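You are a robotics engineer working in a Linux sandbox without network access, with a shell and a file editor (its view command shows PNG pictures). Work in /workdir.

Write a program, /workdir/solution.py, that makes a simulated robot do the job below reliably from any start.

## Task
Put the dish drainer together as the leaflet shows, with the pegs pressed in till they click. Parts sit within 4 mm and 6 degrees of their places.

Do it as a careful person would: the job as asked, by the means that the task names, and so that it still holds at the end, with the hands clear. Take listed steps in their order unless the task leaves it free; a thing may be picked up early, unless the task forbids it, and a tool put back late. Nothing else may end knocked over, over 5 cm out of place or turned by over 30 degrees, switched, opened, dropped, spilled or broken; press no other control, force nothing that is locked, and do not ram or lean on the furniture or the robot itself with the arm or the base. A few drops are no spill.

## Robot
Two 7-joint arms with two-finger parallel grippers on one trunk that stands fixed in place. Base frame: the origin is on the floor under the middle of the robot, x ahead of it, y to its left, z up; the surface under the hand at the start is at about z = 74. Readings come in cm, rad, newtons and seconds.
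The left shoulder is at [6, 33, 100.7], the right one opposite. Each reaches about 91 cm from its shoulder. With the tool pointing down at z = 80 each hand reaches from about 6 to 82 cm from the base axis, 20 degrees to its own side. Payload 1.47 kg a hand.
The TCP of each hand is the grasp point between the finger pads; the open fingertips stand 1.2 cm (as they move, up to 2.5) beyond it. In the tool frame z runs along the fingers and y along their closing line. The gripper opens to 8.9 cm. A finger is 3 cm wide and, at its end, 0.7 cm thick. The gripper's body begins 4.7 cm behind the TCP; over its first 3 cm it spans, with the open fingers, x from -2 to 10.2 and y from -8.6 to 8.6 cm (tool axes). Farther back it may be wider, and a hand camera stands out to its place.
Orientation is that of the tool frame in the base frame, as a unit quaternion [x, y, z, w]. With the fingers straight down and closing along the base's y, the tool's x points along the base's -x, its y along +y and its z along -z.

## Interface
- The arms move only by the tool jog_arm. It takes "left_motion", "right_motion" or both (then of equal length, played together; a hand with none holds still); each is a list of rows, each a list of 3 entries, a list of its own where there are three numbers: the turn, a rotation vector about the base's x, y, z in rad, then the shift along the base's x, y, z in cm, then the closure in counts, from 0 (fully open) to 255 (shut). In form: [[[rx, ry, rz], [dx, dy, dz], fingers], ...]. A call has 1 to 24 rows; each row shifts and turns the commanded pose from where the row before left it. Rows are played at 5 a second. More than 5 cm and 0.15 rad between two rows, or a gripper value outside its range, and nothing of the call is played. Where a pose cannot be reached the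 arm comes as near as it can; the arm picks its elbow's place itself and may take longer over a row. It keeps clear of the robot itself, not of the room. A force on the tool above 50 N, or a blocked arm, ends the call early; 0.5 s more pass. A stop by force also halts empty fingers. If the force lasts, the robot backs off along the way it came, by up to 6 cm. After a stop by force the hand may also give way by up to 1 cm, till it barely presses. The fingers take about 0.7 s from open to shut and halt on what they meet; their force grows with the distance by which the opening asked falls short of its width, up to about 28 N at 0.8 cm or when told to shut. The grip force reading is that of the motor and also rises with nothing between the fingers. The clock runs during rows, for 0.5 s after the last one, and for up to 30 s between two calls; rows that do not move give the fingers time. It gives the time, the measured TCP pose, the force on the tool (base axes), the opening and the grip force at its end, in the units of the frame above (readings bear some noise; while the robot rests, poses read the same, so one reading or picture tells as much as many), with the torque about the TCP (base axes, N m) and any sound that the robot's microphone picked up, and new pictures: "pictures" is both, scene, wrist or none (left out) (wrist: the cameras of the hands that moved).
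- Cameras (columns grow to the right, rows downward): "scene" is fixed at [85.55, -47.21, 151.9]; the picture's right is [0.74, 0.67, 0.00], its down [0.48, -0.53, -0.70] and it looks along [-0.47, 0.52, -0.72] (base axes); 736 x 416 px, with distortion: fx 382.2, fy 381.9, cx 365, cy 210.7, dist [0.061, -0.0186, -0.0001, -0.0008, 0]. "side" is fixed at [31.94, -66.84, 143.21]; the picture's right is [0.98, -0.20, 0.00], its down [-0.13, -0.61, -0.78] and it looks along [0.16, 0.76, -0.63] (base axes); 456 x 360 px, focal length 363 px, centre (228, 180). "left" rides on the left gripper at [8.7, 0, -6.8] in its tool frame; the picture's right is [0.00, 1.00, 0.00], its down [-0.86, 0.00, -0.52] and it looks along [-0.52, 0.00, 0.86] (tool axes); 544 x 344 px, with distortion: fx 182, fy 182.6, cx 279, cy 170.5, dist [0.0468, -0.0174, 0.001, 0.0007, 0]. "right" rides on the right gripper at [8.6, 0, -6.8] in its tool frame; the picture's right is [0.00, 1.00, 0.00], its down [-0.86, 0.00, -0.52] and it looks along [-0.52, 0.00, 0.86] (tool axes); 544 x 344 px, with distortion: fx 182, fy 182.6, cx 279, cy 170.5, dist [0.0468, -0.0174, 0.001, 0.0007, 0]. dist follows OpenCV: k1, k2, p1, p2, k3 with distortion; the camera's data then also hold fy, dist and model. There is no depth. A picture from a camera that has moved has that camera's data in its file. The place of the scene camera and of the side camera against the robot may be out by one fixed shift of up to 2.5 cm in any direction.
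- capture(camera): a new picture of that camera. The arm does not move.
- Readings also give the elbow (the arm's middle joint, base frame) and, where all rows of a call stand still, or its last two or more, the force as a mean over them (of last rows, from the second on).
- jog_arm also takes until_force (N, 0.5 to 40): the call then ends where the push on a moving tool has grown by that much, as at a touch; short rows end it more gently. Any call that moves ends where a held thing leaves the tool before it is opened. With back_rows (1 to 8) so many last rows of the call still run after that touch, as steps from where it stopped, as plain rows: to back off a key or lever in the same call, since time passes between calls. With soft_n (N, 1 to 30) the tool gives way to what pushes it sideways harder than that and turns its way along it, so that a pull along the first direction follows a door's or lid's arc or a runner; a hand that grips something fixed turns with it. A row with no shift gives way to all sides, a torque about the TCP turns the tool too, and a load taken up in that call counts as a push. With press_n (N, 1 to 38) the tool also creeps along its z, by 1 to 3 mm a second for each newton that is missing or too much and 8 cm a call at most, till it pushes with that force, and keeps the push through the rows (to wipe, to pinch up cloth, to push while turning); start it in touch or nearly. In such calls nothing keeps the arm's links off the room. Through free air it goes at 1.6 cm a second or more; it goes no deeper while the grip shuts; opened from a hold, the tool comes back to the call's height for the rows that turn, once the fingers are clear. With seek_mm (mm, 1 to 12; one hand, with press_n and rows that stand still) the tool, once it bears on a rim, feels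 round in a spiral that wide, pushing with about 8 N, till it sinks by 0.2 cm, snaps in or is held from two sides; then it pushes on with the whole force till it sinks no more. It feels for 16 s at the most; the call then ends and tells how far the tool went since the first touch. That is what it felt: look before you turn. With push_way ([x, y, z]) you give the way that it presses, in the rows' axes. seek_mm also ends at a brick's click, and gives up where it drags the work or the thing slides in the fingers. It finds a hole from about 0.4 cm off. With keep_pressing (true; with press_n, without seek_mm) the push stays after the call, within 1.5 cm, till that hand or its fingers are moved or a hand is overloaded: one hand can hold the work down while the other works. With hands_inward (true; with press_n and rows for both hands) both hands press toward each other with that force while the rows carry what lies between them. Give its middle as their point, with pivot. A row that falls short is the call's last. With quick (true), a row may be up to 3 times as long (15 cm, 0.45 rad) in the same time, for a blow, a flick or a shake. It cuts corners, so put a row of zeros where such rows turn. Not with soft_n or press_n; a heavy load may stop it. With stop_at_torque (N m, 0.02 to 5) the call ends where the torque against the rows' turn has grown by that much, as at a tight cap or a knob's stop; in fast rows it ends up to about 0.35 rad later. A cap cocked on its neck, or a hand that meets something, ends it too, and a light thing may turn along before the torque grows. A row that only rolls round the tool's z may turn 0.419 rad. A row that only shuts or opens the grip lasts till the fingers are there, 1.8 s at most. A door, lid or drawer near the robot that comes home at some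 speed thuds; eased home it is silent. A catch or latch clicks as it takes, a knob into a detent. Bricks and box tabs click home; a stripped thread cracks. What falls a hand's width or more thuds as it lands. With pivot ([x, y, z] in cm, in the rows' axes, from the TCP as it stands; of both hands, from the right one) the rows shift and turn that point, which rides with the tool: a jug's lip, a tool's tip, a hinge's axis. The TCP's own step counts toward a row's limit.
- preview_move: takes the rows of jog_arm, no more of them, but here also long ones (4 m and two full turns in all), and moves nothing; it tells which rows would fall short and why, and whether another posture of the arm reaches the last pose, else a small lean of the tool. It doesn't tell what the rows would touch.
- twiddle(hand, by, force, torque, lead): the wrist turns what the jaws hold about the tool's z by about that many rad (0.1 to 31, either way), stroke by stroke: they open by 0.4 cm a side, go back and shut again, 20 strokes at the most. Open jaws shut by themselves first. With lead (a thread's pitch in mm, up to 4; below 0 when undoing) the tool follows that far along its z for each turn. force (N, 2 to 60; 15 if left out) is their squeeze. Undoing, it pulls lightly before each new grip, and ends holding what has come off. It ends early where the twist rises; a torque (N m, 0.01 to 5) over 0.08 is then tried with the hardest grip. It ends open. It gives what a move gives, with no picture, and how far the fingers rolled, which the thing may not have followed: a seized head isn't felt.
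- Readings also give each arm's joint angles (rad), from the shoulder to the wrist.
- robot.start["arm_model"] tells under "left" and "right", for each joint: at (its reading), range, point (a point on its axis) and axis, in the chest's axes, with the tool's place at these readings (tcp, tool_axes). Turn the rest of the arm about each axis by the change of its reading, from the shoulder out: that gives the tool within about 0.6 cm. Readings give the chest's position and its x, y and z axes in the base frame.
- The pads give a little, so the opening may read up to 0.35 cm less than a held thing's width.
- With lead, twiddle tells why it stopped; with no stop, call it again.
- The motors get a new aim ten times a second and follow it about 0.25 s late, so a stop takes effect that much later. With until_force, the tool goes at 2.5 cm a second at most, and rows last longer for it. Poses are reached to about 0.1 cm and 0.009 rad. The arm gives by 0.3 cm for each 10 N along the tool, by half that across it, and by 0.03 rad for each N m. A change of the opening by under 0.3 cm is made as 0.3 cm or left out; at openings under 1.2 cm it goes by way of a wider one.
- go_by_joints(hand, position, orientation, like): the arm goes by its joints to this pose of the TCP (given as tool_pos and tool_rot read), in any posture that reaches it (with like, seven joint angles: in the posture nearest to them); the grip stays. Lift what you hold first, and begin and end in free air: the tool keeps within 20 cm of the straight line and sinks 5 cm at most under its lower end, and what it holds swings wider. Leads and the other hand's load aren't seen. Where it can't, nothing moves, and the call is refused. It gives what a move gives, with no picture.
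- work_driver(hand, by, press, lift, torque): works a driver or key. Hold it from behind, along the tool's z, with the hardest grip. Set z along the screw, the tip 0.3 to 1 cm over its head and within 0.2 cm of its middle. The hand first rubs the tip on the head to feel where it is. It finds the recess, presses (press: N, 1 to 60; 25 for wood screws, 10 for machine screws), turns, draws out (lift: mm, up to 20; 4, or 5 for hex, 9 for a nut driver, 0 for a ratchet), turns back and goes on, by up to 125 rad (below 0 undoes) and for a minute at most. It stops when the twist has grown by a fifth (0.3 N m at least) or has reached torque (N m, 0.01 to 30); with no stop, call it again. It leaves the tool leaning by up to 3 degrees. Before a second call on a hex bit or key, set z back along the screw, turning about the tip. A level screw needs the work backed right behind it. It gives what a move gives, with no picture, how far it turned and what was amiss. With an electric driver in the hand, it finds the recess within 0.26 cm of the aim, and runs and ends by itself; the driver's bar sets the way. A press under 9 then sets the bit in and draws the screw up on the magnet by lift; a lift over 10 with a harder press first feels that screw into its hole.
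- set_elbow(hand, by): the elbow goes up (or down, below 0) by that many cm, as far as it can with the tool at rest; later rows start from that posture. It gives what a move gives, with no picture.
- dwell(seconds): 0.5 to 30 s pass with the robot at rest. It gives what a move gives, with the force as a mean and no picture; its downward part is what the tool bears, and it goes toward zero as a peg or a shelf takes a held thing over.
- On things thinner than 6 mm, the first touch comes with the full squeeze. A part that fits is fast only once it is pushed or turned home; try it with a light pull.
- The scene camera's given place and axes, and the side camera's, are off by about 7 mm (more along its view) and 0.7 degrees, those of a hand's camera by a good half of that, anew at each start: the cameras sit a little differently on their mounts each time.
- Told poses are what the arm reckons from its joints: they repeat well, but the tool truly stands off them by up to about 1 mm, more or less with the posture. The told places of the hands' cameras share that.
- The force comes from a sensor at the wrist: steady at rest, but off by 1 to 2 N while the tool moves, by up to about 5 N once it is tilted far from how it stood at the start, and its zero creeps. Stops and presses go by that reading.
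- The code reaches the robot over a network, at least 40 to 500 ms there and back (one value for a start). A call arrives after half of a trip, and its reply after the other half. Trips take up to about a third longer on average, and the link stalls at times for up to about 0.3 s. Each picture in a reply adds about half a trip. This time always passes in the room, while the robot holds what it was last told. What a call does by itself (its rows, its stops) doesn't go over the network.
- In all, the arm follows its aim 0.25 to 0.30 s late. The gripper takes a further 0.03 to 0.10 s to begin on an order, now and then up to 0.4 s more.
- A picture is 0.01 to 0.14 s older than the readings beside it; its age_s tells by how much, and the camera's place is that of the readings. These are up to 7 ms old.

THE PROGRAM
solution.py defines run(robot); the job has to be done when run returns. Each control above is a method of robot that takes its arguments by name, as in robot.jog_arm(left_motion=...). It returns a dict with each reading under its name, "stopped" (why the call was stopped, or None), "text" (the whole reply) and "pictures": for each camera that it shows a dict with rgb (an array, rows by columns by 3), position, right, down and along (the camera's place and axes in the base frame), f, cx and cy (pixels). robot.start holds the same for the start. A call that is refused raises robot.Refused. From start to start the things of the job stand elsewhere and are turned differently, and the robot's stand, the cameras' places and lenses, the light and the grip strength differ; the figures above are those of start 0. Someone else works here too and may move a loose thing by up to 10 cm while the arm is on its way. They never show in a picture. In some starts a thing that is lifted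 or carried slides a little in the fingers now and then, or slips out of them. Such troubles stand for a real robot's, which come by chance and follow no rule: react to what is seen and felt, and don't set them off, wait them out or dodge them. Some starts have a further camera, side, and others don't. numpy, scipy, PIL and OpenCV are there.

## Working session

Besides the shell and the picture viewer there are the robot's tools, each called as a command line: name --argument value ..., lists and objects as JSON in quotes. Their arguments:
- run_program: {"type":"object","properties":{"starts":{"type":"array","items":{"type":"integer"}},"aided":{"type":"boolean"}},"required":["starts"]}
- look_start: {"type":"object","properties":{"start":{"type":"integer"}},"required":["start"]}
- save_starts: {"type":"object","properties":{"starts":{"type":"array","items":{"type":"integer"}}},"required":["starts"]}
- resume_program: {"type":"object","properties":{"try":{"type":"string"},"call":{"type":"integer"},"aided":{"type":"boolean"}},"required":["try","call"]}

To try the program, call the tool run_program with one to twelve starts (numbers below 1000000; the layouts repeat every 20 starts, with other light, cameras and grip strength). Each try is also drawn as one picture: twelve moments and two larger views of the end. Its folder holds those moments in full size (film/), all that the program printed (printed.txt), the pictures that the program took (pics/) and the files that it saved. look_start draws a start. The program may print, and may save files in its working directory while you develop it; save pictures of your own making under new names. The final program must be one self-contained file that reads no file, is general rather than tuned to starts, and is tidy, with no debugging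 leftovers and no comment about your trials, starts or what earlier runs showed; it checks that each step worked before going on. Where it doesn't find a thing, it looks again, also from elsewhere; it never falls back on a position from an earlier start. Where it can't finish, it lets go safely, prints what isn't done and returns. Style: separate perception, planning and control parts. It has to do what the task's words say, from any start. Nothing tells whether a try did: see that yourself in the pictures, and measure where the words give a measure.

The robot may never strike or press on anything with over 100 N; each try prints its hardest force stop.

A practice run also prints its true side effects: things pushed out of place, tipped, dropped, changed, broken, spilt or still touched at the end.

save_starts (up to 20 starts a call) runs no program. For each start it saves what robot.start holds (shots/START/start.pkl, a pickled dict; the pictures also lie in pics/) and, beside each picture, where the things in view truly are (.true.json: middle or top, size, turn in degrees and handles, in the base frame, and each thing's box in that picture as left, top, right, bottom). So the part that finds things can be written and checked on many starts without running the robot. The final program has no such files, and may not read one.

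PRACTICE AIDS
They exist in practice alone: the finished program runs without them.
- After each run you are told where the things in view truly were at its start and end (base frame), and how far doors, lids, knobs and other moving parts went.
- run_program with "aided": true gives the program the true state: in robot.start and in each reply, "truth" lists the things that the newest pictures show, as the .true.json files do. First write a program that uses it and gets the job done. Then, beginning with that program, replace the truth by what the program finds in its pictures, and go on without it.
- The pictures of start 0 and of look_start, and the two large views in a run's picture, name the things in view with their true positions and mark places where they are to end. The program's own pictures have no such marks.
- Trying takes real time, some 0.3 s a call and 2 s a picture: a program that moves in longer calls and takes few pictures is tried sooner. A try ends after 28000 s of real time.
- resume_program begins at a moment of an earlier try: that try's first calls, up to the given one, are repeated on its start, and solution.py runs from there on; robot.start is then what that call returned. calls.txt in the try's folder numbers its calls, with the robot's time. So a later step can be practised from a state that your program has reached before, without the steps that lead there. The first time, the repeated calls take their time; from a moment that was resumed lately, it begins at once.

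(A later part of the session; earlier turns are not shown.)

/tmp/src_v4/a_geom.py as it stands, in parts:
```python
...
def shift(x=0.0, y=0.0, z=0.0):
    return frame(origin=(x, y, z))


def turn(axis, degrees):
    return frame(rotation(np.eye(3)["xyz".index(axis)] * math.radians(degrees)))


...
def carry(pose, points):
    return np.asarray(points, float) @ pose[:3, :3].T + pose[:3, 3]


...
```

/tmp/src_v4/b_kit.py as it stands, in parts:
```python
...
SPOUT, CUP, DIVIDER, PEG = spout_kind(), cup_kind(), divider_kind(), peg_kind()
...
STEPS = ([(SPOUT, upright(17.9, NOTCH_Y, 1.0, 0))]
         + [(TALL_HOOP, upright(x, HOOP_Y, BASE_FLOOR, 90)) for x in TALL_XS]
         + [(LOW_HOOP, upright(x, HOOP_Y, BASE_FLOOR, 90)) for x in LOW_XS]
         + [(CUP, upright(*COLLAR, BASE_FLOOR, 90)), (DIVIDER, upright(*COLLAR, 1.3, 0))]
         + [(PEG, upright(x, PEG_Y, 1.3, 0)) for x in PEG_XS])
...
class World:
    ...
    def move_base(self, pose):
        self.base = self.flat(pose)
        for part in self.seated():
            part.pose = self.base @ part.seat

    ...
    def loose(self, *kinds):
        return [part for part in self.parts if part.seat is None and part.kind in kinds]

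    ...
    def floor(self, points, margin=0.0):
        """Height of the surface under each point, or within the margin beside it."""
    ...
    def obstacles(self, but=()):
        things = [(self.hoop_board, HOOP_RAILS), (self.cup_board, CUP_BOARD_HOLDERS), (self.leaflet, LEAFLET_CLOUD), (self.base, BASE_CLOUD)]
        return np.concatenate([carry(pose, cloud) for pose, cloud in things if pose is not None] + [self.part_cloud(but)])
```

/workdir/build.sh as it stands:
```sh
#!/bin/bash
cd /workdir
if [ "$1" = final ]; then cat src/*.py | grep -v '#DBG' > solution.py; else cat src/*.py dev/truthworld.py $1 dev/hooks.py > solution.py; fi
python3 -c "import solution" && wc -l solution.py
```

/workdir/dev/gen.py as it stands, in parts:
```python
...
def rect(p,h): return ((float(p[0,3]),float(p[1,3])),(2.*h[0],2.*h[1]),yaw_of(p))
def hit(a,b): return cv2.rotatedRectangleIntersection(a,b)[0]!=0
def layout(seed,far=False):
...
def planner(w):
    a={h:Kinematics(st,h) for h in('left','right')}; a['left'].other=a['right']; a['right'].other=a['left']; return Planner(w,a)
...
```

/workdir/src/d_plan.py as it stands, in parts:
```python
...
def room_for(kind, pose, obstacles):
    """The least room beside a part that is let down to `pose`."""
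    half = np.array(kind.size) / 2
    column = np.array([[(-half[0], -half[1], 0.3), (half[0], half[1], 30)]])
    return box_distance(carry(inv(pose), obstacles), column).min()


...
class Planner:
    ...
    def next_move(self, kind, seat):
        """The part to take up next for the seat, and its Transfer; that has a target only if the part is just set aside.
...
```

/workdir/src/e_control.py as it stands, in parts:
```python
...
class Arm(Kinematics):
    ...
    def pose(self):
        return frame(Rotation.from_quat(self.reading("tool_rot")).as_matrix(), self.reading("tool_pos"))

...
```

```bash
cd /workdir && cat src/d_plan.py | tail -c +29001; cat dev/gen.py dev/q2.py dev/cover.py
```

```text
  def onward(plan):
            return lambda part: (move := plan(part, seat)) and (part, replace(move, target=None))

        for group, plan in (([kind], self.clear_base), (fallen, onward(self.to_seat)), (fallen, onward(self.to_other_hand)), (fallen, self.dig_out),
                            (standing, onward(self.to_seat)), (parts, lambda part: self.make_way(part, seat)), (standing, onward(self.to_other_hand))):
            moves = [move for move in map(plan, group) if move]
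            if moves:
                return min(moves, key=lambda move: move[1].cost)
        return None

    def resting_place(self, arm):
        """A pose on a free spot where the arm can put its load down, or None."""
        pose = arm.pose @ arm.held
        slot = self.best_target(arm, self.slots(arm.load)) if arm.hold.fitting else None
        if slot is not None:
            return slot
        return self.best_target(arm, [target for spot in self.free_spots(arm.load) for target in self.resting_poses(arm.load, pose, spot)])

    def way_out(self, part, hold):
        """The shift by which a part in the fingers gets out from under other parts, so that it can be lifted."""
        others, obstacles = self.world.part_cloud([part]), cKDTree(self.world.obstacles([part]))
        points, tool = carry(part.pose, part.kind.cloud), part.pose @ hold.tool_in_part

        def covered(step):
            rise = (points + step)[:, None] + span(1, PARTS_HEIGHT, 0.4)[:, None] * UP
            return distances(others, rise.reshape(-1, 3)).min() < 0.4

        if not covered(np.zeros(3)):
            return np.zeros(3)
        steps = [length * unit(ray + rise * UP) for length in range(2, 14) for rise in (0.15, 0.4, 0.8) for ray in ring(1, 0, 24)]
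        for step in steps:
            touches = sum((obstacles.query(points + share * step)[0] < 0.3).sum() for share in span(1 / norm(step), 1, 0.5 / norm(step)))
            if not touches and not covered(step) and room_on_way(obstacles.data, tool, hold.width, unit(step), norm(step)) > 0.2:
                return step
        return np.zeros(3)


HAND_OVER_WAY = 13.0


def open_beside(given, kind, holds, least=0.5):
    """(hold, room) for those of the holds that a second hand can take while the first keeps the hold `given`."""
    giver = carry(given.tool_in_part, hand_cloud(given.release))
    for hold in holds:
        tool, opening = hold.tool_in_part, min(FULL_OPENING, hold.width + 2.4)
        if tool[:3, 2] @ given.tool_in_part[:3, 2] < 0.45:
            room = room_on_way(giver, tool, opening, -tool[:3, 2], 6)
            if room > least and (hold.fitting or room_on_way(kind.cloud, tool, opening, -tool[:3, 2], 6) > 0.4):
                yield hold, room


def meeting_poses(terrain, giver, given, taken, kind):
    """(pose, cost) for a part between the two hands, each pointing at it from its own side."""
    a, b = given.tool_in_part[:3, 2], taken.tool_in_part[:3, 2]
    across = unit(a - b)
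    down = unit(a + b + 1e-3 * np.cross(across, (0.5, 0.6, 0.7)))
    axes = np.c_[np.cross(across * giver.side, down), -across * giver.side, -down]
    middle = (given.point + taken.point) / 2
    body = np.r_[kind.cloud[::3], carry(given.tool_in_part, hand_body(given.width)), carry(taken.tool_in_part, hand_body(taken.width)),
                 carry(taken.tool_in_part @ shift(z=-HAND_OVER_WAY), WRIST_SWEEP)]
    for pitch, roll, yaw in itertools.product(range(-90, 91, 30) if a @ b < -0.8 else (0, -30, -60), (0, 25, -25), (0, 25, -25)):
        pose = shift(46, 0, terrain.ceiling + 3) @ turn("z", yaw) @ turn("x", roll) @ turn("y", pitch) @ frame(axes.T) @ shift(*-middle)
        yield terrain.hover(pose, body), (abs(roll) + abs(yaw)) / 80 + abs(pitch) / 200


def viewpoint(arm, terrain, body, target, distance, side, slant):
    """A reachable tool pose from which the camera sees the target from about that side, or None."""
    for off in (slant, slant - 12, slant + 12, slant - 24, slant - 36, slant - 48):
        for extra in (0, 3, 6, 10):
            tool = looking_at(target, distance + extra, arm.bearing(target) + side, off)
            if terrain.lift(tool, body) == 0:
                if arm.strain(tool) < 0.8:
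                    return tool
                break
    return None


def viewpoints(arm, terrain, body, targets, distance, count, slants, sides=range(-135, 136, 15)):
    """Up to `count` viewpoints on well spread sides; they take turns at the targets and the slants."""
    sides = [side for side in sides if viewpoint(arm, terrain, body, targets[0], distance, side, slants[0]) is not None]
    picks = sorted(set(np.rint(np.linspace(0, len(sides) - 1, count)).astype(int))) if sides else []
    poses = [viewpoint(arm, terrain, body, targets[n % len(targets)], distance, sides[k], slants[n % len(slants)])
             for n, k in enumerate(picks)]
    return [pose for pose in poses if pose is not None]


def view_of_base(arm, terrain, body, base, tool):
    """A pose, turned like `tool` and as near the base's best view as the arm gets, from which to measure the base."""
    sight = (tool @ turn("y", VIEW_AIM - CAMERA_LEAN))[:3, 2]
    best = carry(base, (0, 0, BASE_RIM)) - 23 * sight - carry(tool, CAMERA_IN_TOOL)
    for share in (0.7, 0.4, 0):
        pose = terrain.hover(shift(*(share * best[:2]), max(best[2], 3)) @ tool, body)
        if arm.strain(pose) < math.inf:
            return pose
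    return terrain.hover(tool, body)


def showing_height(kind):
    """How high over its seat a part is held to be measured; a low hoop has to show above the tall ones."""
    return 8.0 if kind is LOW_HOOP else kind.entry + 1.5


def taking_views(taker, giver, terrain, pose, hold):
    """Poses from which the taker looks at the part at `pose` in the giver's hand; the last is where it sets out to take it."""
    busy = np.r_[giver.figure(giver.joints, giver.opening), carry(pose, giver.load.cloud)]
    tool = pose @ hold.tool_in_part
    swung = [tool @ turn(axis, angle) @ shift(z=-HAND_OVER_WAY) for axis, angle in (("x", 28), ("y", 20), ("x", -28), ("y", -20))]
    usable = [view for view in swung if taker.strain(view) < 2 and terrain.lift(view, taker.body) == 0
              and room_on_way(busy, view, FULL_OPENING, UP, 0) >= 2]
    return usable[:3] + [tool @ shift(z=-HAND_OVER_WAY)]


def watching(watcher, terrain, worker, point):
    """A pose from which the watcher sees what the worker holds at `point` along the closing line, clear of the worker; or None."""
    busy, body = worker.figure(worker.joints, worker.opening), watcher.body
    closing, options = worker.pose[:3, 1], []
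    for azimuth, off, distance in itertools.product(range(0, 360, 20), (55, 40, -40, -55), (27, 33)):
        tool = looking_at(point, distance, azimuth, off)
        squareness = abs(unit(carry(tool, CAMERA_IN_TOOL) - point) @ closing)
        if squareness > 0.35 and terrain.lift(tool, body) == 0:
            options.append((watcher.strain(tool) + 3 * (1 - squareness) + distance / 15, tool))
    for cost, tool in sorted(options, key=lambda option: option[0]):
        if cost == math.inf:
            break
        way = [watcher.solve(pose) for pose in watcher.path(watcher.pose, watcher.joints, tool)[::-2]]
        if all(joints is None or distances(watcher.figure(joints, watcher.opening), busy).min() > 6 for joints in way):
            return tool
    return None


def gripped(hold, seen):
    """The hold as it is once the pads have centred the part, seen at `seen` in the tool frame, and turned it square to themselves."""
    planned = inv(hold.tool_in_part)
    matrix = rotation((0, rotvec(seen @ inv(planned))[1], 0)) @ planned[:3, :3]
    return replace(hold, tool_in_part=inv(frame(matrix, carry(seen, hold.point) * (1, 0, 1) - matrix @ hold.point)))
import glob,json,pickle,time,sys
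exec(''.join(open('/workdir/'+f).read() for f in ['src/a_geom.py','src/b_kit.py','src/d_plan.py','dev/truthworld.py']))
np.set_printoptions(precision=1,suppress=True,linewidth=200)
st=pickle.load(open('/workdir/shots/1/start.pkl','rb'))
def rect(p,h): return ((float(p[0,3]),float(p[1,3])),(2.*h[0],2.*h[1]),yaw_of(p))
def hit(a,b): return cv2.rotatedRectangleIntersection(a,b)[0]!=0
def layout(seed,far=False):
    r=np.random.default_rng(seed); U=r.uniform
    x,y=U(56,62) if far else U(40,62),U(-11,12)
    while True:
        w=World(unknown=0); w.base=upright(x+U(-3,2),y+U(-2,2),74,U(-180,180))
        w.hoop_board=upright(x+U(-2,4),y+U(31,39),74,U(-12,12)); w.cup_board=upright(x+U(-2,3),y-U(31,39),74,U(-7,7))
        w.leaflet=upright(x+U(18,22),y+U(-7,2),74,U(-7,7))
        b=rect(w.base,(16.5,11))
        if not any(hit(b,q) for q in (rect(w.hoop_board,BOARD_HALF),rect(w.cup_board,BOARD_HALF),rect(w.leaflet@shift(10),(10,21)))): break
    for k,s in zip(r.permutation([0,0,0,0,1,1]),HOOP_SLOTS): w.parts.append(Part(HOOPS[k],w.hoop_board@s,in_holder=True))
    w.parts+=[Part(PEG,w.cup_board@s,in_holder=True) for s in PEG_HOLDERS]+[Part(DIVIDER,w.cup_board@DIVIDER_SLOT,in_holder=True)]
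    for k in (CUP,SPOUT):
        while True:
            p=w.cup_board@upright(U(-16,17),U(-13,15),0,U(-180,180)); p[2,3]=w.floor(carry(p,k.cloud)).max()
            if room_for(k,p,w.obstacles())>0.6 and not hit(rect(p,np.array(k.size)/2),b) and p[2,3]<75 : break
        w.parts.append(Part(k,p))
    return w
def real(s):
    w=world_from([t for f in glob.glob(f'/workdir/shots/{s}/pics/*.true.json') for t in json.load(open(f))['things']]); w.unknown=0
    for p in w.parts: p.in_holder=p.kind not in (CUP,SPOUT)
    if w.cup_board is None: w.cup_board=[p for p in w.parts if p.kind is DIVIDER][0].pose@inv(DIVIDER_SLOT@turn('z',180))
    if s==1: w.leaflet=upright(79,0,74,0); w.hoop_board=upright(64.4,34.6,74,0)
    return w
def planner(w):
    a={h:Kinematics(st,h) for h in('left','right')}; a['left'].other=a['right']; a['right'].other=a['left']; return Planner(w,a)
def simulate(w):
    P=planner(w); out=[]; t0=time.time()
    for kind,seat in STEPS:
        if not w.loose(kind): out.append('--'); continue
        for k in range(4):
            part,g=P.next_move(kind,seat) or (w.loose(kind)[0],None); direct=g is None or g.target is None
            if direct: break
            out.append(f'[aside {part.kind.name} {'l' if g.arm.shoulder[1]>0 else 'r'} w{g.hold.width} l{180-tilt_of(g.hold.tool_in_part):.0f}]'); part.pose=g.target
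        if g is None or not direct: out.append(kind.name+':NONE')
        elif g.cost>1.9: out.append(f"{kind.name[:3]}:{'l' if g.arm.shoulder[1]>0 else 'r'}{180-tilt_of(g.hold.tool_in_part):.0f}/w{g.hold.width}/{g.cost:.1f}{'' if g.hold.fitting else 'H'}")
        part.seat=seat; w.move_base(w.base)
    return ' '.join(out)+f' {time.time()-t0:.0f}s'
if __name__=='__main__':
    for a in sys.argv[1:]:
        w=real(int(a[1:])) if a[0]=='r' else layout(int(a[1:]),a[0]=='f')
        print(a,w.base[:2,3],round(yaw_of(w.base)),simulate(w),flush=True)
from off import *
import time
st=pickle.load(open('/workdir/shots/1/start.pkl','rb'))
def planner(w):
    a={h:Kinematics(st,h) for h in('left','right')}; a['left'].other=a['right']; a['right'].other=a['left']; return Planner(w,a)
def play(w):
    P=planner(w)
    for _ in range(24):
        if not w.open_steps(): break
        t=time.time(); kind,seat=w.open_steps()[0]; m=P.next_move(kind,seat)
        if m is None: print('NONE',kind.name,time.time()-t); break
        part,g=m; print(kind.name,'->',part.kind.name,'seated' if part.seat is not None else '',part.centre,'l' if g.arm.side>0 else 'r',g.hold.width,g.hold.fitting,round(180-tilt_of(part.pose@g.hold.tool_in_part)),None if g.target is None else g.target[:3,3],round(g.cost,1),round(time.time()-t,1))
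        if g.target is None: part.seat=seat; part.in_holder=False; w.move_base(w.base)
        else: part.pose=g.target; part.seat=None; part.in_holder=any(gap(g.target,s)<.1 for s in P.slots(part.kind))
if __name__=='__main__':
    sh=load('15.0'); s=[s for s in sh if s['call']>1153 and s['tag'].startswith('10peg_')][0]; play(world_of(s))
    sh=load('15.1'); ss=[s for s in sh if s['tag']=='7cup_Rclose'][12:18]; w=world_of([s for s in sh if s['tag']=='7cup_pre'][1]); cup=w.loose(CUP)[0]
    for k in range(0,60,6):
        vs=[view2(s) for s in [s for s in sh if s['tag']=='7cup_Rclose'][k:k+6]]; w2=world_of(vs[0].s)
        if k in (12,18): f=find_anyhow(vs,w2,CUP,cup.centre,10); print(tilt_of(f.pose),[mouth_contrast(vs,p,w2.obstacles()) for p in (f.pose,upended(CUP,f.pose))])
    cup.pose=upended(CUP,cup.pose); play(w)
from gen import *
import collections
ATT={SPOUT:dict(side=turn('x',90),top=turn('x',180),back=turn('y',-90)),CUP:dict(wide=turn('x',90),narrow=turn('y',90),top=turn('x',180)),DIVIDER:dict(flat=turn('x',90)),PEG:dict(flat=turn('x',91.8)),TALL_HOOP:dict(flat=turn('x',90)),LOW_HOOP:dict(flat=turn('x',90))}
def case(seed,kind,att):
    r=np.random.default_rng(seed); w=layout(seed); idx=[i for i,(k,_) in enumerate(STEPS) if k is kind]; n=r.choice(idx)
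    for k,seat in STEPS[:n]:
        p=w.loose(k)[0]; p.seat=seat; p.in_holder=False
    w.move_base(w.base); p=w.loose(kind)[0]; home=p.centre; w.parts.remove(p)
    for _ in range(2000):
        t=r.uniform(0,1)**1.5; c=home*(1-t)+w.base[:3,3]*t+r.normal(size=3)*5
        pose=upright(*c[:2],0,r.uniform(0,360))@ATT[kind][att]@shift(*-kind.middle); pts=carry(pose,kind.cloud); fl=w.floor(pts)
        if fl.max()-fl.min()>.1 or c[0]<30: continue
        pose=raised(pose,(fl-pts[:,2]).max()); pts=carry(pose,kind.cloud); ob=w.obstacles()
        inside=np.all(abs(carry(inv(pose),ob)-kind.middle)<np.array(kind.size)/2,axis=1).any() and kind not in HOOPS
        if distances(pts,ob).min()>.3 and not inside: break
    part=Part(kind,pose); w.parts.append(part); P=planner(w); out=[]; t0=time.time()
    for _ in range(30):
        if not any(q.astray for q in w.parts): return 'ok',out,time.time()-t0
        k,seat=w.open_steps()[0]; m=P.next_move(k,seat)
        if m is None: break
        q,g=m
        if g.target is None:
            q.seat=seat; q.in_holder=False; w.move_base(w.base)
            if q is part: out.append(f"w{g.hold.width}/l{180-tilt_of(pose@g.hold.tool_in_part):.0f}/c{g.cost:.0f}")
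        else: out.append('-'+q.kind.name[:3]); q.pose=g.target; q.seat=None; q.in_holder=any(gap(g.target,s)<.1 for s in P.slots(q.kind))
    where='base' if np.all(abs(carry(inv(w.base),part.centre)[:2])<BASE_HALF) else 'board' if w.floor(part.centre[None])[0]>74.1 else 'table'
    return 'FAIL',out+[where,part.centre.round(),'pick' if next(P.any_picks(part),None) else 'nopick'],time.time()-t0
if __name__=='__main__':
  for kind in ATT:
    for att in ATT[kind]:
        if len(sys.argv)>2 and not any(a in kind.name+att for a in sys.argv[2:]): continue
        res=[(s,*case(s,kind,att)) for s in range(200,200+int(sys.argv[1]))]
        print(kind.name,att,sum(r[1]=='ok' for r in res),'/',len(res),f"{max(r[3] for r in res):.0f}s",' '.join(''.join(r[2]) for r in res if r[1]=='ok'),flush=True)
        for r in res:
            if r[1]!='ok': print('    ',r[0],*r[2],flush=True)
```

```bash
cd /workdir && export OMP_NUM_THREADS=1 && ./build.sh && cat > dev/moved.py <<'EOF'
from gen import *
def moved(seed):
    r=np.random.default_rng(seed+7); w=layout(seed); kind=(SPOUT,CUP)[seed%2]
    p=w.loose(kind)[0]; w.parts.remove(p)
    b=rect(w.base,(16.5,11))
    for _ in range(500):
        a=r.uniform(0,2*np.pi); d=r.uniform(4,10)
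        q=shift(d*np.cos(a),d*np.sin(a))@p.pose@turn('z',r.uniform(-30,30))
        fl=w.floor(carry(q,kind.cloud))
        q[2,3]=fl.max()
        if room_for(kind,q,w.obstacles())>0.3 and not hit(rect(q,np.array(kind.size)/2),b) and fl.max()-fl.min()<0.1: p.pose=q; break
    w.parts.append(p); return w
def sim(w):
    P=planner(w); out=[]; t0=time.time()
    for kind,seat in STEPS:
        P.setbacks=0
        for k in range(7):
            m=P.next_move(kind,seat)
            if m is None:
                P.setbacks+=1; out.append('sb')
                if P.setbacks>2: break
                continue
            part,g=m
            if g.target is None: break
            out.append(f'[aside {part.kind.name}]'); part.pose=g.target
        if m is None or m[1].target is not None: out.append(kind.name+':NONE'); part=w.loose(kind)[0]
        elif not g.hold.fitting: out.append(kind.name+':H')
        part.seat=seat; w.move_base(w.base)
    return ' '.join(out)+f' {time.time()-t0:.0f}s'
if __name__=='__main__':
    for s in range(int(sys.argv[1]),int(sys.argv[2])):
        print(s,sim(moved(s)),flush=True)
EOF
cd dev && (timeout 500 python3 moved.py 300 360 > /tmp/mv1.txt & timeout 500 python3 moved.py 360 420 > /tmp/mv2.txt; wait); cat /tmp/mv1.txt /tmp/mv2.txt | grep -v '^[0-9]*  *[0-9]*s$'; cat /tmp/mv1.txt /tmp/mv2.txt | wc -l
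```

```text
2613 solution.py
301 [aside spout] 7s
307 sb sb [aside spout] 19s
308 [aside spout] 10s
309 [aside cup] 4s
312 sb sb sb spout:NONE 129s
315 [aside cup] 27s
319 [aside spout] 8s
321 [aside spout] 9s
322 [aside spout] 5s
326 [aside cup] 3s
327 [aside cup] 5s
328 [aside spout] 14s
330 sb sb sb spout:NONE 70s
336 [aside cup] 11s
337 [aside spout] 5s
360 sb sb [aside spout] 48s
361 [aside spout] 7s
363 sb sb sb spout:NONE 79s
364 [aside cup] 4s
365 [aside cup] 12s
367 [aside cup] 20s
372 [aside cup] 11s
374 [aside spout] 6s
375 [aside cup] [aside spout] [aside spout] [aside spout] [aside spout] [aside spout] [aside spout] spout:NONE [aside cup] 190s
54
```

```bash
cd /workdir && cat src/e_control.py; cat dev/hooks.py; cat dev/lg.sh
```

```text
# ========================================================================================= control

ROWS_PER_CALL = 24
ROWS_PER_LEG = 12           # of a way through the air; the elbow is checked after each leg
SHUT = 255
GRIP_TOLERANCE = 0.22       # between the opening and the width of what is held


class Trouble(Exception):
    """A step didn't work out; the text says how."""


class Slip(Trouble):
    """A part has got away, near a known place."""

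    def __init__(self, text, place):
        super().__init__(text)
        self.place = place


class Link:
    """The robot and its latest readings."""

    def __init__(self, robot):
        self.robot, self.readings, self.arms = robot, robot.start, []

    def call(self, control, **arguments):
        """Returns why the call was stopped, or None."""
        try:
            self.readings = getattr(self.robot, control)(**arguments)
        except self.robot.Refused as refusal:
            raise Trouble(f"the robot refused a move: {refusal}")
        dbg_call(self, control, arguments)  #DBG
        for arm in self.arms:
            if arm.load and arm.opening < arm.hold.width - GRIP_TOLERANCE:
                lost, arm.load = arm.load, None
                raise Slip(f"the {lost.name} slipped out of the fingers", carry(arm.pose @ arm.held, lost.middle))
        return self.readings["stopped"]


class Arm(Kinematics):
    """One arm with its gripper and its camera."""

    def __init__(self, link, hand):
        super().__init__(link.robot.start, hand)
        self.link, self.hand = link, hand
        self.camera = Camera()
        self.closure = 0
        self.load, self.hold = None, None       # the Kind of part that the hand holds, and its Hold
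        self.parked = False
        link.arms.append(self)

    def reading(self, name):
        return np.array(self.link.readings[f"{self.hand}_{name}"], float)

    @property
    def other(self):
        return next(arm for arm in self.link.arms if arm is not self)

    @property
    def pose(self):
        return frame(Rotation.from_quat(self.reading("tool_rot")).as_matrix(), self.reading("tool_pos"))

    @property
    def joints(self):
        return self.reading("joint angles")

    @property
    def opening(self):
        return float(self.reading("opening"))

    @property
    def held(self):
        """The load's pose in the tool frame."""
        return inv(self.hold.tool_in_part)

    @property
    def body(self):
        return hand_body(self.opening, self.load, self.load and self.held)

    def jog(self, steps, **options):
        """Plays (turn, shift) steps. Returns why they were stopped, or None."""
        rows = [[np.asarray(swing, float).tolist(), np.asarray(step, float).tolist(), self.closure] for swing, step in steps]
        for first in range(0, len(rows), ROWS_PER_CALL):
            stopped = self.link.call("jog_arm", **{f"{self.hand}_motion": rows[first:first + ROWS_PER_CALL]}, **options)
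            if stopped:
                return stopped
        return None

    def follow(self, poses, **options):
        return self.jog([(rotvec(b @ inv(a)), b[:3, 3] - a[:3, 3]) for a, b in zip([self.pose] + poses, poses)], **options)

    def slide(self, vector, step=4.5, **options):
        """Shifts the tool without turning it."""
        count = max(1, math.ceil(norm(vector) / step))
        return self.jog([(np.zeros(3), np.asarray(vector) / count)] * count, **options)

    def wait(self, rows=1, **options):
        return self.jog([(np.zeros(3), np.zeros(3))] * rows, **options)

    def raise_elbow(self, terrain):
        """The arm lets its elbow sink sideways as the tool tilts; this brings it up again, away from the things on the table."""
        if abs(self.joints[2]) > 0.5 and terrain.lift(self.pose, self.body) == 0:
            self.link.call("set_elbow", hand=self.hand, by=30)

    def travel(self, goal, terrain):
        """Goes to the goal over the terrain, feeling its way on the last stretch down. True if it got there."""
        body, self.parked = self.body, False
        for _ in range(3):
            self.raise_elbow(terrain)
            poses = route(self, terrain, self.pose, self.joints, goal, body)
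            for first in range(0, len(poses), ROWS_PER_LEG):
                if self.follow(poses[first:first + ROWS_PER_LEG]):
                    break
                self.raise_elbow(terrain)
            above = self.pose
            if norm((above - goal)[:2, 3]) > 3 or angle_between(above, goal) > 8:
                sidestep = np.array([3, 5 * self.side, 1])      # away from the trunk and from the other arm
                if terrain.lift(shift(*sidestep) @ self.pose, body) == 0:
                    self.slide(sidestep)
                continue
            if gap(above, goal) > 0.3 and self.follow(straight(above, goal, 1.5), until_force=6):
                self.follow(straight(self.pose, above))
                raise Trouble(f"the {self.hand} hand met something on its way down")
            if gap(self.pose, goal) < 0.4 and angle_between(self.pose, goal) < 1.5:
                return True
        dbg('  short', self.hand, goal[:3, 3], self.pose[:3, 3], angle_between(self.pose, goal), self.joints)  #DBG
        return False

    def settle(self, goal, point=(0, 0, 0), tolerance=0.035):
        """Brings a point of the tool frame exactly over where it is at the goal. False if something is in the way."""
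        for _ in range(3):
            if angle_between(self.pose, goal) < 0.45 and gap(self.pose, goal) < 1.0:
                break
            if self.follow(straight(self.pose, goal, 0.8), until_force=5):
                return False
        for _ in range(6):
            error = carry(goal, point) - carry(self.pose, point)
            if norm(error[:2]) < tolerance:
                break
            if self.slide(error + (0.15 * UP if norm(error) < 0.13 else 0), until_force=5):
                return False
        return True

    def feel_down(self, depth, force=3.0, step=0.2):
        """Sinks by `depth`, or till the tool meets something. True if it met something."""
        return self.slide(-depth * UP, step, until_force=force) is not None

    def seek(self):
        """Feels round on a rim for the way in."""
        self.wait(2, press_n=9, seek_mm=5, push_way=(-UP).tolist())

    def open_to(self, opening):
        self.load = None
        self.closure = int(np.clip(round(SHUT * (1 - opening / FULL_OPENING)), 0, SHUT))
        self.wait()

    def grip(self, kind, hold, opening):
        """Shuts the fingers on a part; if they don't meet it as they should, they go back to `opening`."""
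        self.open_to(0)
        dbg(' grip', self.opening, self.reading('gripper_force'), self.reading('contact_force'))  #DBG
        if abs(self.opening - hold.width) > GRIP_TOLERANCE:
            self.open_to(opening)
            raise Trouble(f"the fingers missed the {kind.name}")
        self.load, self.hold = kind, hold

    def back_off(self, distance):
        self.slide(-distance * self.pose[:3, 2], 1.5)

    def look(self):
        picture = self.link.robot.capture(camera=self.hand)["pictures"][self.hand]
        dbg_shot(self, picture)  #DBG
        return View(picture, self.pose, self.opening, self.camera)

import pickle,traceback,io
np.set_printoptions(precision=2,suppress=True,linewidth=220)
D=dict(tag='',step='',shots=[],truth=[],all={},calls=0,t=0,log=[],echo=False,early=[])
def dbg(*a):
    s=' '.join(str(round(float(x),3) if isinstance(x,(float,np.floating)) else x) for x in a); D['log'].append(s)
    if D['echo']: print(s)
def tag(t): D['tag']=t
def dbg_call(link,control,arguments):
    D['calls']+=1; r=link.readings; D['t']=r['time']
    for h in ('left','right'):
        if r[h+'_elbow'][2]<112 and (h+'_motion' in arguments or arguments.get('hand')==h): dbg('  ELBOW',D['calls'],D['tag'],control,h,r[h+'_elbow'],r[h+'_joint angles'])
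    if r.get('heard'): dbg('  HEARD',r['heard'],'call',D['calls'],D['tag'])
    if r['stopped'] and 'as much as was asked' not in r['stopped']: dbg('  STOP',D['calls'],D['tag'],r['stopped'][:230],r['left_opening'],r['right_opening'],r['left_tool_pos'],r['right_tool_pos'])
def snap():
    w=D.get('world')
    return w and dict(base=w.base,hoop_board=w.hoop_board,cup_board=w.cup_board,leaflet=w.leaflet,parts=[(p.kind.name,p.pose,p.seat,p.in_holder) for p in w.parts])
def dbg_shot(arm,p):
    D['calls']+=1; q={k:v for k,v in p.items() if k!='rgb'}; q['png']=cv2.imencode('.png',p['rgb'])[1].tobytes()
    D['shots'].append(dict(tag=D['step']+D['tag'],hand=arm.hand,pic=q,truth=D['truth'],tool=arm.pose,opening=arm.opening,held=arm.held if arm.load else None,kind=arm.load and arm.load.name,call=D['calls'],world=snap(),mount=arm.camera.mount.copy(),tab=arm.camera.table.copy(),drop=D.get('drop')))
    if D['tag'] in('over','calib','board','rebase','search'): D['early'].extend(D['truth'])
    for t in D['truth']:
        if t['name'] not in KN or t['name'] in('cutlery cup','drain spout'):
            o=D['all'].get(t['name']); c=np.array(t.get('centre') or t.get('top') or [0,0,0])
            if o is not None and norm(o[0]-c)>0.8 and not (arm.load and KN.get(t['name'],[0])[0] is arm.load) and not o[1]: dbg('  MOVED',t['name'],o[0],c,t.get('yaw'),t.get('tilt'),D['step']+D['tag'],'call',D['calls'])
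            D['all'][t['name']]=(c,bool(arm.load and KN.get(t['name'],[0])[0] is arm.load))
def true_of(kind,pose):
    c=[t for t in D['truth'] if t['name'] in KN and KN[t['name']][0] is kind]; mid=carry(pose,kind.middle)
    return min(c,key=lambda t:norm(np.array(t['centre'])-mid)) if c else None
def brief(kind,pose):
    t=true_of(kind,pose)
    if t is None: return 'T-'
    d=np.array(t['centre'])-carry(pose,kind.middle); per=360 if kind is SPOUT else 180
    return f"T d={(d@pose[:3,:3]).round(2)} yaw={0 if kind is PEG else (t['yaw']+KN[t['name']][1]-yaw_of(pose)+per/2)%per-per/2:.1f} tilt={t.get('tilt')}/{tilt_of(pose):.1f}"+(' BAD' if norm(d)>0.35 else '')
def dbg_base(pose):
    for t in D['truth']:
        if t['name']=='drainer base': return f"T d={((np.array(t['centre'][:2])-pose[:2,3])@pose[:2,:2]).round(2)} yaw={(t['yaw']-yaw_of(pose)+180)%360-180:.1f}"
    return ''
def dbg_world(w):
    D['world']=w
    D['truth']=D['early'][::-1]; D['early']=[]; dbg('WORLD t',D['t'],len(w.parts),'base',dbg_base(w.base))
    for p in w.parts:
        if p.seat is None: dbg('  ',p.kind.name,p.pose[:3,3],brief(p.kind,p.pose))
    if D['truth'] and w.leaflet is not None:
        t=world_from(D['truth']).leaflet; dbg('   leaflet',None if t is None else (inv(t)@w.leaflet)[:2,3])
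def dbg_part(s,part,fit): dbg(s,D['tag'],fit.matched,fit.sought,carry(inv(part.pose)@fit.pose,part.kind.middle)-part.kind.middle,brief(part.kind,fit.pose))
def dbg_fits(held,k,*fits):
    D['fits']=' '.join(f"| {f.matched}/{f.sought} {carry(inv(held)@f.pose,k.middle)-k.middle} {np.degrees(rotvec(inv(held)@f.pose))[:2].round(1)}" for f in fits)
def dbg_hand(giver,plan):
    dbg('== hand over to',plan.arm.hand,f"cost {plan.cost:.1f} fitting {plan.hold.fitting} w {plan.hold.width} at {plan.hold.point} leans {180-tilt_of(plan.target@giver.hold.tool_in_part):.0f} {180-tilt_of(plan.target@plan.hold.tool_in_part):.0f} call {D['calls']}")
def dbg_held(arm,fit):
    dbg(' held',D['tag'],round(arm.opening,2),'prior',brief(arm.load,arm.pose@arm.held),D.pop('fits',f'{fit.matched}/{fit.sought}'),'->',brief(arm.load,arm.pose@fit.pose))
def dbg_step(job,part,plan):
    D['step']=f"{len(job.world.seated())}{part.kind.name[:3]}_"
    dbg('==',D['step'],plan.arm.hand,f"cost {plan.cost:.1f} lean {180-tilt_of(part.pose@plan.hold.tool_in_part):.0f} w {plan.hold.width} at {plan.hold.point} fitting {plan.hold.fitting} aside {plan.target is not None} t {D['t']} call {D['calls']}")
def dbg_in(arm,target,what):
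    dbg(' in',np.array(what),(inv(target)@arm.pose@arm.held)[:3,3],'call',D['calls'])
def dbg_trouble(job,trouble): dbg('TROUBLE',D['step']+D['tag'],trouble,'call',D['calls']); D['step']+='R'
class Spy:
    def __init__(s,r): s.r=r; s.start=r.start; s.Refused=r.Refused
    def __getattr__(s,n): return getattr(s.r,n)
    def capture(s,**k):
        r=s.r.capture(**k); D['truth']=r.get('truth') or []; return r
_run=run
def run(robot):
    try: _run(Spy(robot))
    except Exception: dbg(traceback.format_exc()); raise
    finally:
        dbg('END t',D['t'],'calls',D['calls'],'pics',len(D['shots']))
        pickle.dump(D['shots'],open('shots.pkl','wb')); open('log.txt','w').write('\n'.join(D['log'])+'\n')
#!/bin/bash
# usage: lg.sh RUN START  -- condensed log
cut -c1-${W:-200} /workdir/runs/$(printf %03d $1)_start$2/log.txt | grep -E "${3:-==|TROUBLE|STOP|HEARD|MOVED|BAD|STUCK|UNSEAT|short|END|WORLD|anyhow|offered|floor|way out|Error|line}"
```

```bash
cd /workdir && cat src/b_kit.py
```

```text
# ========================================================================= the kit and the gripper
# A part's frame has its origin in the middle of its underside, z up, and y the way the fingers close on it.

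@dataclass(eq=False)
class Kind:
    name: str
    shade: str                  # what it looks like
    size: tuple                 # along x, y, z
    pieces: list                # convex pieces whose union gives the outline
    cloud: np.ndarray           # surface points, for clearance
    core: np.ndarray            # points within the outline, for searching
    turns: tuple                # turns about z that leave the part looking the same
    entry: float                # how far it sinks from first meeting its seat till it is home
    hold: tuple                 # the point that goes between the pads for fitting it
    width: float                # between the pads there
    depths: tuple               # how far the fingertips may pass that point, best first
    pinches: list               # (point, axis, width) wherever it can be gripped; the pads close along the axis,
    rod: bool = False           # or across it if the part is a round rod

    @property
    def middle(self):
        return np.array([0, 0, self.size[2] / 2])


WALL = 0.28                     # of the cup and of the spout
WIRE_RADIUS = 0.3
HOOP_BEND = 2.0


def pinches(xs, ys, zs, axis, width):
    return [(point, np.eye(3)["xyz".index(axis)], width) for point in grid(xs, ys, zs)]


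def prism(outline_xz, y_low, y_high):
    return np.array([(x, y, z) for x, z in outline_xz for y in (y_low, y_high)], float)


def hoop_kind(name, half_span, height):
    top, bend = height - WIRE_RADIUS, HOOP_BEND
    leg = [(half_span, 0, z) for z in span(0, top - bend, 0.5)[:-1]]
    arc = [(half_span - bend + bend * math.cos(a), 0, top - bend + bend * math.sin(a)) for a in span(0, math.pi / 2, 0.25)[:-1]]
    half = np.array(leg + arc + [(x, 0, top) for x in span(half_span - bend, 0, 0.5)])
    wire = np.r_[half, half[-2::-1] * (-1, 1, 1)]
    straight_bar = half_span - bend - 1.0
    return Kind(name, "chrome", (2 * (half_span + WIRE_RADIUS), 0.6, height), [wire],
                cloud=np.concatenate([wire + (0, y, z) for y, z in ((WIRE_RADIUS, 0), (-WIRE_RADIUS, 0), (0, WIRE_RADIUS))]),
                core=wire, turns=(0, 180), entry=1.9, hold=(0, 0, top), width=0.6, depths=(1.8, 1.4, 1.0), rod=True,
                pinches=(pinches((-half_span, half_span), (0,), span(0.6, top - bend - 1.0, 1.2), "z", 0.6)
                         + pinches(span(-straight_bar, straight_bar, 1.3), (0,), (top,), "x", 0.6)))


def spout_kind():
    wall = [(-2.7, 0), (2.7, 0), (2.7, 0.9), (0.2, 2.05), (-2.7, 2.05)]
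    ear = [(-2.7, 0), (-2.35, 0), (-2.35, 2.05), (-2.7, 2.05)]
    pieces = [grid((-2.7, 2.7), (-1.7, 1.7), (0, 0.3)), prism(wall, 1.4, 1.7), prism(wall, -1.7, -1.4),
              prism(ear, 1.4, 2.4), prism(ear, -2.4, -1.4)]
    cloud = grid(span(-2.7, 2.7, 0.45), span(-1.7, 1.7, 0.45), span(0, 2.1, 0.45))
    cloud = cloud[((abs(cloud[:, 1]) == 1.7) | (cloud[:, 2] == 0)) & (cloud[:, 2] < 2.35 - 0.46 * cloud[:, 0])]
    core = grid(span(-2.4, 2.4, 0.6), span(-1.4, 1.4, 0.7), (0.3, 1.0, 1.7))
    return Kind("spout", "green", (5.4, 4.8, 2.2), pieces, cloud=np.r_[cloud, grid((-2.7, -2.4), (-2.4, 2.4), span(0, 2.1, 0.45))],
                core=np.r_[core[core[:, 2] < 2.0 - 0.46 * core[:, 0]], grid((-2.5,), (-2.1, 2.1), (0.3, 1.0, 1.7))],
                turns=(0,), entry=2.3, hold=(0.3, 0, 1.3), width=3.4, depths=(1.0, 0.6, 0.2),
                pinches=(pinches((-0.4, 0.4, 1.2), (0,), (0.6, 1.2), "y", 3.4) + pinches((-0.4, 0.4, 1.2), (-1.55, 1.55), (1.3,), "y", WALL)
                         + pinches((0,), (0,), (0.3,), "x", 5.4) + pinches((-1.2,), (-1.4, 1.4), (1.03,), "z", 2.05)
                         + pinches((-2.0, 2.0), (0,), (0.15,), "z", WALL)))


def cup_kind():
    corner = 0.55
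    outline = np.concatenate([ring(corner, 0)[np.arange(4 * k, 4 * k + 5) % 16] + (sx * (4.45 - corner), sy * (2.75 - corner), 0)
                              for k, (sx, sy) in enumerate(((1, 1), (-1, 1), (-1, -1), (1, -1)))])
    return Kind("cup", "green", (9.0, 5.6, 9.5), [np.r_[outline, outline + 9.4 * UP]],
                cloud=box_skin((-4.5, 4.5), (-2.8, 2.8), (9.5, 0)), core=box_skin((-4.1, 4.1), (-2.4, 2.4), (0.4, 9.1), 1.0),
                turns=(0, 180), entry=1.6, hold=(0, 0, 7.8), width=5.6, depths=(1.6, 0.8),
                pinches=(pinches((-2.5, 0, 2.5), (0,), (1.7, 4.75, 7.8), "y", 5.6)
                         + pinches((-4.36, 4.36), (-0.6, 0, 0.6), (8.9,), "x", WALL) + pinches((-2.3, 2.3), (-2.66, 2.66), (8.9,), "y", WALL)))


def divider_kind():
    plate = [(-2.38, 0), (2.38, 0), (2.38, 8.9), (1.35, 9.45), (-1.35, 9.45), (-2.38, 8.9)]
    tab = [(-1.35, 8.0), (1.35, 8.0), (1.35, 10.85), (1.0, 11.15), (-1.0, 11.15), (-1.35, 10.85)]
    return Kind("divider", "cream", (4.8, 0.3, 11.2), [prism(plate, -0.15, 0.15), prism(tab, -0.15, 0.15)],
                cloud=np.r_[box_skin((-2.4, 2.4), (-0.15, 0.15), (0, 9.0)), box_skin((-1.4, 1.4), (-0.15, 0.15), (9.0, 11.2))],
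                core=np.r_[grid(span(-2.1, 2.1, 0.7), (0,), span(0.3, 8.7, 0.7)), grid(span(-1, 1, 0.7), (0,), (9.4, 10.1, 10.8))],
                turns=(0, 180), entry=9.2, hold=(0, 0, 10.3), width=0.3, depths=(1.3, 0.7, 0.3),
                pinches=(pinches((0,), (0,), span(0.8, 8.0, 1.2), "x", 4.76) + pinches((0,), (0,), (11.0,), "x", 2.7)
                         + pinches((-1.5, 1.5), (0,), (1.0, 4.5, 8.0), "y", 0.3) + pinches((0,), (0,), (0.9, 10.3), "y", 0.3)))


def peg_kind():
    pieces = [np.r_[ring(0.3, 0), ring(0.4, 0.15), ring(0.4, 1.7)],
              np.r_[ring(0.95, 1.6), ring(0.95, 1.85), ring(0.65, 2.3)],
              np.r_[ring(0.66, 1.7), ring(0.6, 10.8), ring(0.45, 11.2), ring(0.2, 11.4)]]
    return Kind("peg", "green", (1.9, 1.9, 11.4), pieces,
                cloud=np.concatenate([ring(0.65 if z > 1.5 else 0.4, z, 6) for z in span(0, 11.4, 0.6)] + [ring(0.95, 1.7, 10)]),
                core=np.concatenate([grid((0,), (0,), span(0.2, 11.2, 0.5)), ring(0.7, 1.8, 4)] + [ring(0.35, z, 3) for z in span(2.5, 10.5, 1)]),
                turns=tuple(range(0, 360, 30)), entry=1.6, hold=(0, 0, 9.7), width=1.25, depths=(1.4,), rod=True,
                pinches=pinches((0,), (0,), span(4.0, 10.4, 1.1), "z", 1.25))


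SPOUT, CUP, DIVIDER, PEG = spout_kind(), cup_kind(), divider_kind(), peg_kind()
TALL_HOOP, LOW_HOOP = hoop_kind("tall hoop", 5.5, 9.8), hoop_kind("low hoop", 3.8, 6.4)
HOOPS = (TALL_HOOP, LOW_HOOP)

# The drainer's base: its x points to the end with the notch and the cup's collar.
BASE_HALF = (16.0, 10.5)
BASE_FLOOR, BASE_RIM, COLLAR_TOP, BORE_TOP, SOCKET_TOP = 0.88, 3.2, 2.4, 2.6, 2.8
TALL_XS, LOW_XS, PEG_XS = (-13.5, -9.9, -6.3, -2.7), (0.9, 4.5), (-11.5, -3.0, 5.5)
HOOP_Y, PEG_Y, NOTCH_Y = 3.0, -7.47, -5.5
COLLAR = (11.2, 4.2)
BORES = np.r_[grid(TALL_XS, (HOOP_Y + 5.5, HOOP_Y - 5.5), (BORE_TOP,)),
              grid(LOW_XS, (HOOP_Y + 3.8, HOOP_Y - 3.8), (BORE_TOP,)), grid(PEG_XS, (PEG_Y,), (BORE_TOP,))]
BORE_RADII = np.array([0.36] * 12 + [0.46] * 3)

# The leaflet's steps: each part with its seat in the base's frame.
STEPS = ([(SPOUT, upright(17.9, NOTCH_Y, 1.0, 0))]
         + [(TALL_HOOP, upright(x, HOOP_Y, BASE_FLOOR, 90)) for x in TALL_XS]
         + [(LOW_HOOP, upright(x, HOOP_Y, BASE_FLOOR, 90)) for x in LOW_XS]
         + [(CUP, upright(*COLLAR, BASE_FLOOR, 90)), (DIVIDER, upright(*COLLAR, 1.3, 0))]
         + [(PEG, upright(x, PEG_Y, 1.3, 0)) for x in PEG_XS])


def base_cloud():
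    walls = box_skin((-BASE_HALF[0], BASE_HALF[0]), (-BASE_HALF[1], BASE_HALF[1]), (0, BASE_RIM), 0.6, lid=False)
    walls = walls[(walls[:, 0] < BASE_HALF[0]) | (abs(walls[:, 1] - NOTCH_Y) > 1.8)]
    sockets = [ring(radius + 0.4, z, 8) + (x, y, 0) for (x, y, _), radius in zip(BORES, BORE_RADII) for z in (1.8, SOCKET_TOP)]
    collar = box_skin((-3.15, 3.15), (-4.85, 4.85), (1.6, COLLAR_TOP), 0.6, lid=False) + (*COLLAR, 0)
    return np.concatenate([walls, collar] + sockets)


BASE_CLOUD = base_cloud()


def rectangle_marks(centre, half, z, corner, step):
    """Rows of a point on a level rectangle's sides, away from the corners, and the outward direction there."""
    marks = []
    for axis, sign in itertools.product((0, 1), (1, -1)):
        out, along = sign * np.eye(3)[axis], np.eye(3)[1 - axis]
        marks += [((*centre, z) + half[axis] * out + t * along, out)
                  for t in span(corner - half[1 - axis], half[1 - axis] - corner, step)]
    return np.array(marks)


# The light top faces of the rim and of the collar.
RIM_LINE, COLLAR_LINE = ((0, 0), (15.82, 10.28), BASE_RIM + 0.05), (COLLAR, (3.05, 4.75), COLLAR_TOP)
BASE_LINES = np.r_[rectangle_marks(*RIM_LINE, 1.5, 1.0), rectangle_marks(*COLLAR_LINE, 0.9, 1.0)]
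BASE_LINES = BASE_LINES[(BASE_LINES[:, 0, 0] < 15.5) | (abs(BASE_LINES[:, 0, 1] - NOTCH_Y) > 3.2)]
BASE_GLINTS = np.concatenate([rectangle_marks(*line, 0.2, 0.3)[:, 0] for line in (RIM_LINE, COLLAR_LINE)]
                             + [ring(radius + 0.2, 0.1, 10) + bore for bore, radius in zip(BORES, BORE_RADII)])

# The two boards that the parts come on: x along the long side, pointing away from the robot.
BOARD_HALF, BOARD_TOP = (15.0, 11.5), 0.9
BOARD_EDGES = rectangle_marks((0, 0), BOARD_HALF, BOARD_TOP, 0.8, 1.0)
HOOP_SLOTS = [upright(x, y, BOARD_TOP, 0) for x in (-7.6, 7.6) for y in (-7.5, 0, 7.5)]
DIVIDER_SLOT = upright(-9.97, -5.5, BOARD_TOP, 90)
PEG_HOLDERS = [upright(11.02, y, BOARD_TOP + 0.2, 0) for y in (8.0, 1.5, -5.0)]
HOOP_RAILS = np.concatenate([carry(slot, box_skin((-6.7, 6.7), (-0.9, 0.9), (0, 2.4), 0.7)) for slot in HOOP_SLOTS])
CUP_BOARD_HOLDERS = np.concatenate([carry(DIVIDER_SLOT, box_skin((-2.8, 2.8), (-0.7, 0.7), (0, 2.5)))]
                                   + [carry(holder, box_skin((-0.9, 0.9), (-0.9, 0.9), (0, 1.8))) for holder in PEG_HOLDERS])

# The leaflet leans back from its foot; x points away from the robot.
LEAFLET_CLOUD = np.array([(0.59 * s, y, 0.81 * s) for s in span(0, 33, 1.0) for y in span(-21.5, 21.5, 1.0)])
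LEAFLET_TILES = [np.array([(0.59 * s, y, 0.81 * s) for s in (low, low + 6) for y in (left, left + 7.5)])
                 for low in range(-1, 30, 6) for left in np.arange(-22.5, 22, 7.5)]

LEAFLET_HEIGHT, PARTS_HEIGHT = 27.0, 12.6

FULL_OPENING = 8.9
CAMERA_IN_TOOL = np.array([8.65, 0.0, -6.8])
CAMERA_LEAN = 31.0
WRIST_SWEEP = np.r_[ring(12.5, -21, 12), ring(12.5, -28, 12)]      # the wrist joint stands off the tool's axis, to any side


def fingertip(opening):
    """How far the fingertips stand beyond the TCP."""
    return math.sqrt(5.2 ** 2 - (opening / 2 - 1) ** 2) - 2.7


def gripper_boxes(opening):
    """The hand as boxes in the tool frame."""
    inner, tip = opening / 2, fingertip(opening)
    knee = np.array([inner + 1.4, tip - 4.6])
    corner = np.array([np.interp(opening, (0.7, 4.6, 8.9), values) for values in ((5.7, 7.3, 8.8), (-4.0, -5.3, -7.3))])
    side = [((-1.5, inner, tip - 1.0), (1.5, inner + 0.75, tip)), ((-1.5, inner, -5.0), (1.5, inner + 1.4, tip - 1.0))]
    for k in range(6):
        (y0, z0), y1 = knee + (corner - knee) * k / 6, knee[0] + (corner[0] - knee[0]) * (k + 1) / 6
        side.append(((-1.5, y0, -9.0), (1.5, y1, z0)))
    other = [((low[0], -high[1], low[2]), (high[0], -low[1], high[2])) for low, high in side]
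    body = [((-2.4, -5.4, -8.0), (2.4, 5.4, -4.7)), ((-3.8, -5.4, -19.0), (3.8, 5.4, -8.0)),
            ((-6.2, -1.6, -13.3), (-3.0, 1.6, -7.6)), ((-5.5, -5.5, -32.0), (5.5, 5.5, -19.0)),
            ((3.5, -1.0, -13.2), (8.0, 1.0, -9.0)), ((7.0, -1.8, -10.7), (10.9, 1.8, -6.3))]
    return np.array(side + other + body)


def hand_cloud(opening):
    """Points on the hand's surface in the tool frame, close together on the fingers."""
    return np.concatenate([box_skin(*box.T, 0.6 if box[1, 2] > -2 else 1.5) for box in gripper_boxes(opening)])


@dataclass(eq=False)
class Part:
    kind: Kind
    pose: np.ndarray
    seat: np.ndarray = None     # its pose in the base's frame, once it is fitted
    in_holder: bool = False

    @property
    def centre(self):
        return carry(self.pose, self.kind.middle)

    @property
    def astray(self):
        """True for a loose part that doesn't stand as it was laid out."""
        return self.seat is None and not self.in_holder and (self.kind not in (CUP, SPOUT) or tilt_of(self.pose) > 30)


@dataclass
class World:
    """What is known of the work table. A part that a hand holds isn't among the parts."""
    table: float = 74.0
    unknown: float = LEAFLET_HEIGHT     # how high things that haven't been found yet may stand
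    base: np.ndarray = None
    hoop_board: np.ndarray = None
    cup_board: np.ndarray = None
    leaflet: np.ndarray = None
    parts: list = field(default_factory=list)

    def move_base(self, pose):
        self.base = self.flat(pose)
        for part in self.seated():
            part.pose = self.base @ part.seat

    def flat(self, pose):
        return upright(*pose[:2, 3], self.table, yaw_of(pose))

    def seated(self):
        return [part for part in self.parts if part.seat is not None]

    def loose(self, *kinds):
        return [part for part in self.parts if part.seat is None and part.kind in kinds]

    def free_bores(self):
        feet = [carry(part.seat, foot) for part in self.seated() if part.kind in (PEG, *HOOPS)
                for foot in (part.kind.pieces[0][0], part.kind.pieces[0][-1])]
        return [k for k, bore in enumerate(BORES) if all(norm((foot - bore)[:2]) > 1 for foot in feet)]

    def empty_holders(self):
        """(the kinds that it is for, pose) of each holder in which no part is known to stand."""
        holders = ([(HOOPS, self.hoop_board @ slot) for slot in HOOP_SLOTS] + [((DIVIDER,), self.cup_board @ DIVIDER_SLOT)]
                   + [((PEG,), self.cup_board @ holder) for holder in PEG_HOLDERS])
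        return [(kinds, pose) for kinds, pose in holders if all(gap(part.pose, pose) > 3 for part in self.parts if part.in_holder)]

    def floor(self, points, margin=0.0):
        """Height of the surface under each point, or within the margin beside it."""
        height = np.full(len(points), self.table)
        for pose, half, top in ((self.hoop_board, BOARD_HALF, BOARD_TOP), (self.cup_board, BOARD_HALF, BOARD_TOP),
                                (self.base, BASE_HALF, BASE_FLOOR)):
            if pose is not None:
                height[np.all(abs(carry(inv(pose), points)[:, :2]) < np.add(half, margin), axis=1)] = self.table + top
        return height

    def rested(self, kind, pose):
        """The pose, raised if the part would else reach into the surface under it."""
        points = carry(pose, kind.cloud)
        return raised(pose, np.clip(np.sort(self.floor(points) - points[:, 2])[-4], 0, 0.3))

    def open_steps(self):
        return [(kind, seat) for kind, seat in STEPS
                if not any(part.kind is kind and gap(part.seat, seat) < 0.1 for part in self.seated())]

    def add_found(self, kind, pose):
        """Takes note of a part that was missing. It counts as fitted if it has fallen right into a seat."""
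        for seat in (seat @ turn("z", angle) for step, seat in self.open_steps() if step is kind for angle in kind.turns):
            offset = carry(pose, kind.middle) - carry(self.base @ seat, kind.middle)
            if norm(offset[:2]) < 0.45 and offset[2] < 0.25 and (tilt_of(pose) if kind is PEG else angle_between(pose, self.base @ seat)) < 7:
                self.parts.append(Part(kind, self.base @ seat, seat))
                return
        self.parts.append(Part(kind, self.rested(kind, pose)))

    def lookalikes(self, kind, but=()):
        """Points on the known things that could be taken for a part of this kind."""
        things = [(part.pose, part.kind.cloud) for part in self.parts if part.kind.shade == kind.shade and part not in but]
        things += [(self.base, BASE_GLINTS)] if kind in HOOPS else []
        return np.concatenate([carry(pose, cloud) for pose, cloud in things] + [np.zeros((0, 3))])

    def part_cloud(self, but=()):
        return np.concatenate([carry(part.pose, part.kind.cloud) for part in self.parts if part not in but] + [np.zeros((1, 3))])

    def obstacles(self, but=()):
        things = [(self.hoop_board, HOOP_RAILS), (self.cup_board, CUP_BOARD_HOLDERS), (self.leaflet, LEAFLET_CLOUD), (self.base, BASE_CLOUD)]
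        return np.concatenate([carry(pose, cloud) for pose, cloud in things if pose is not None] + [self.part_cloud(but)])
```

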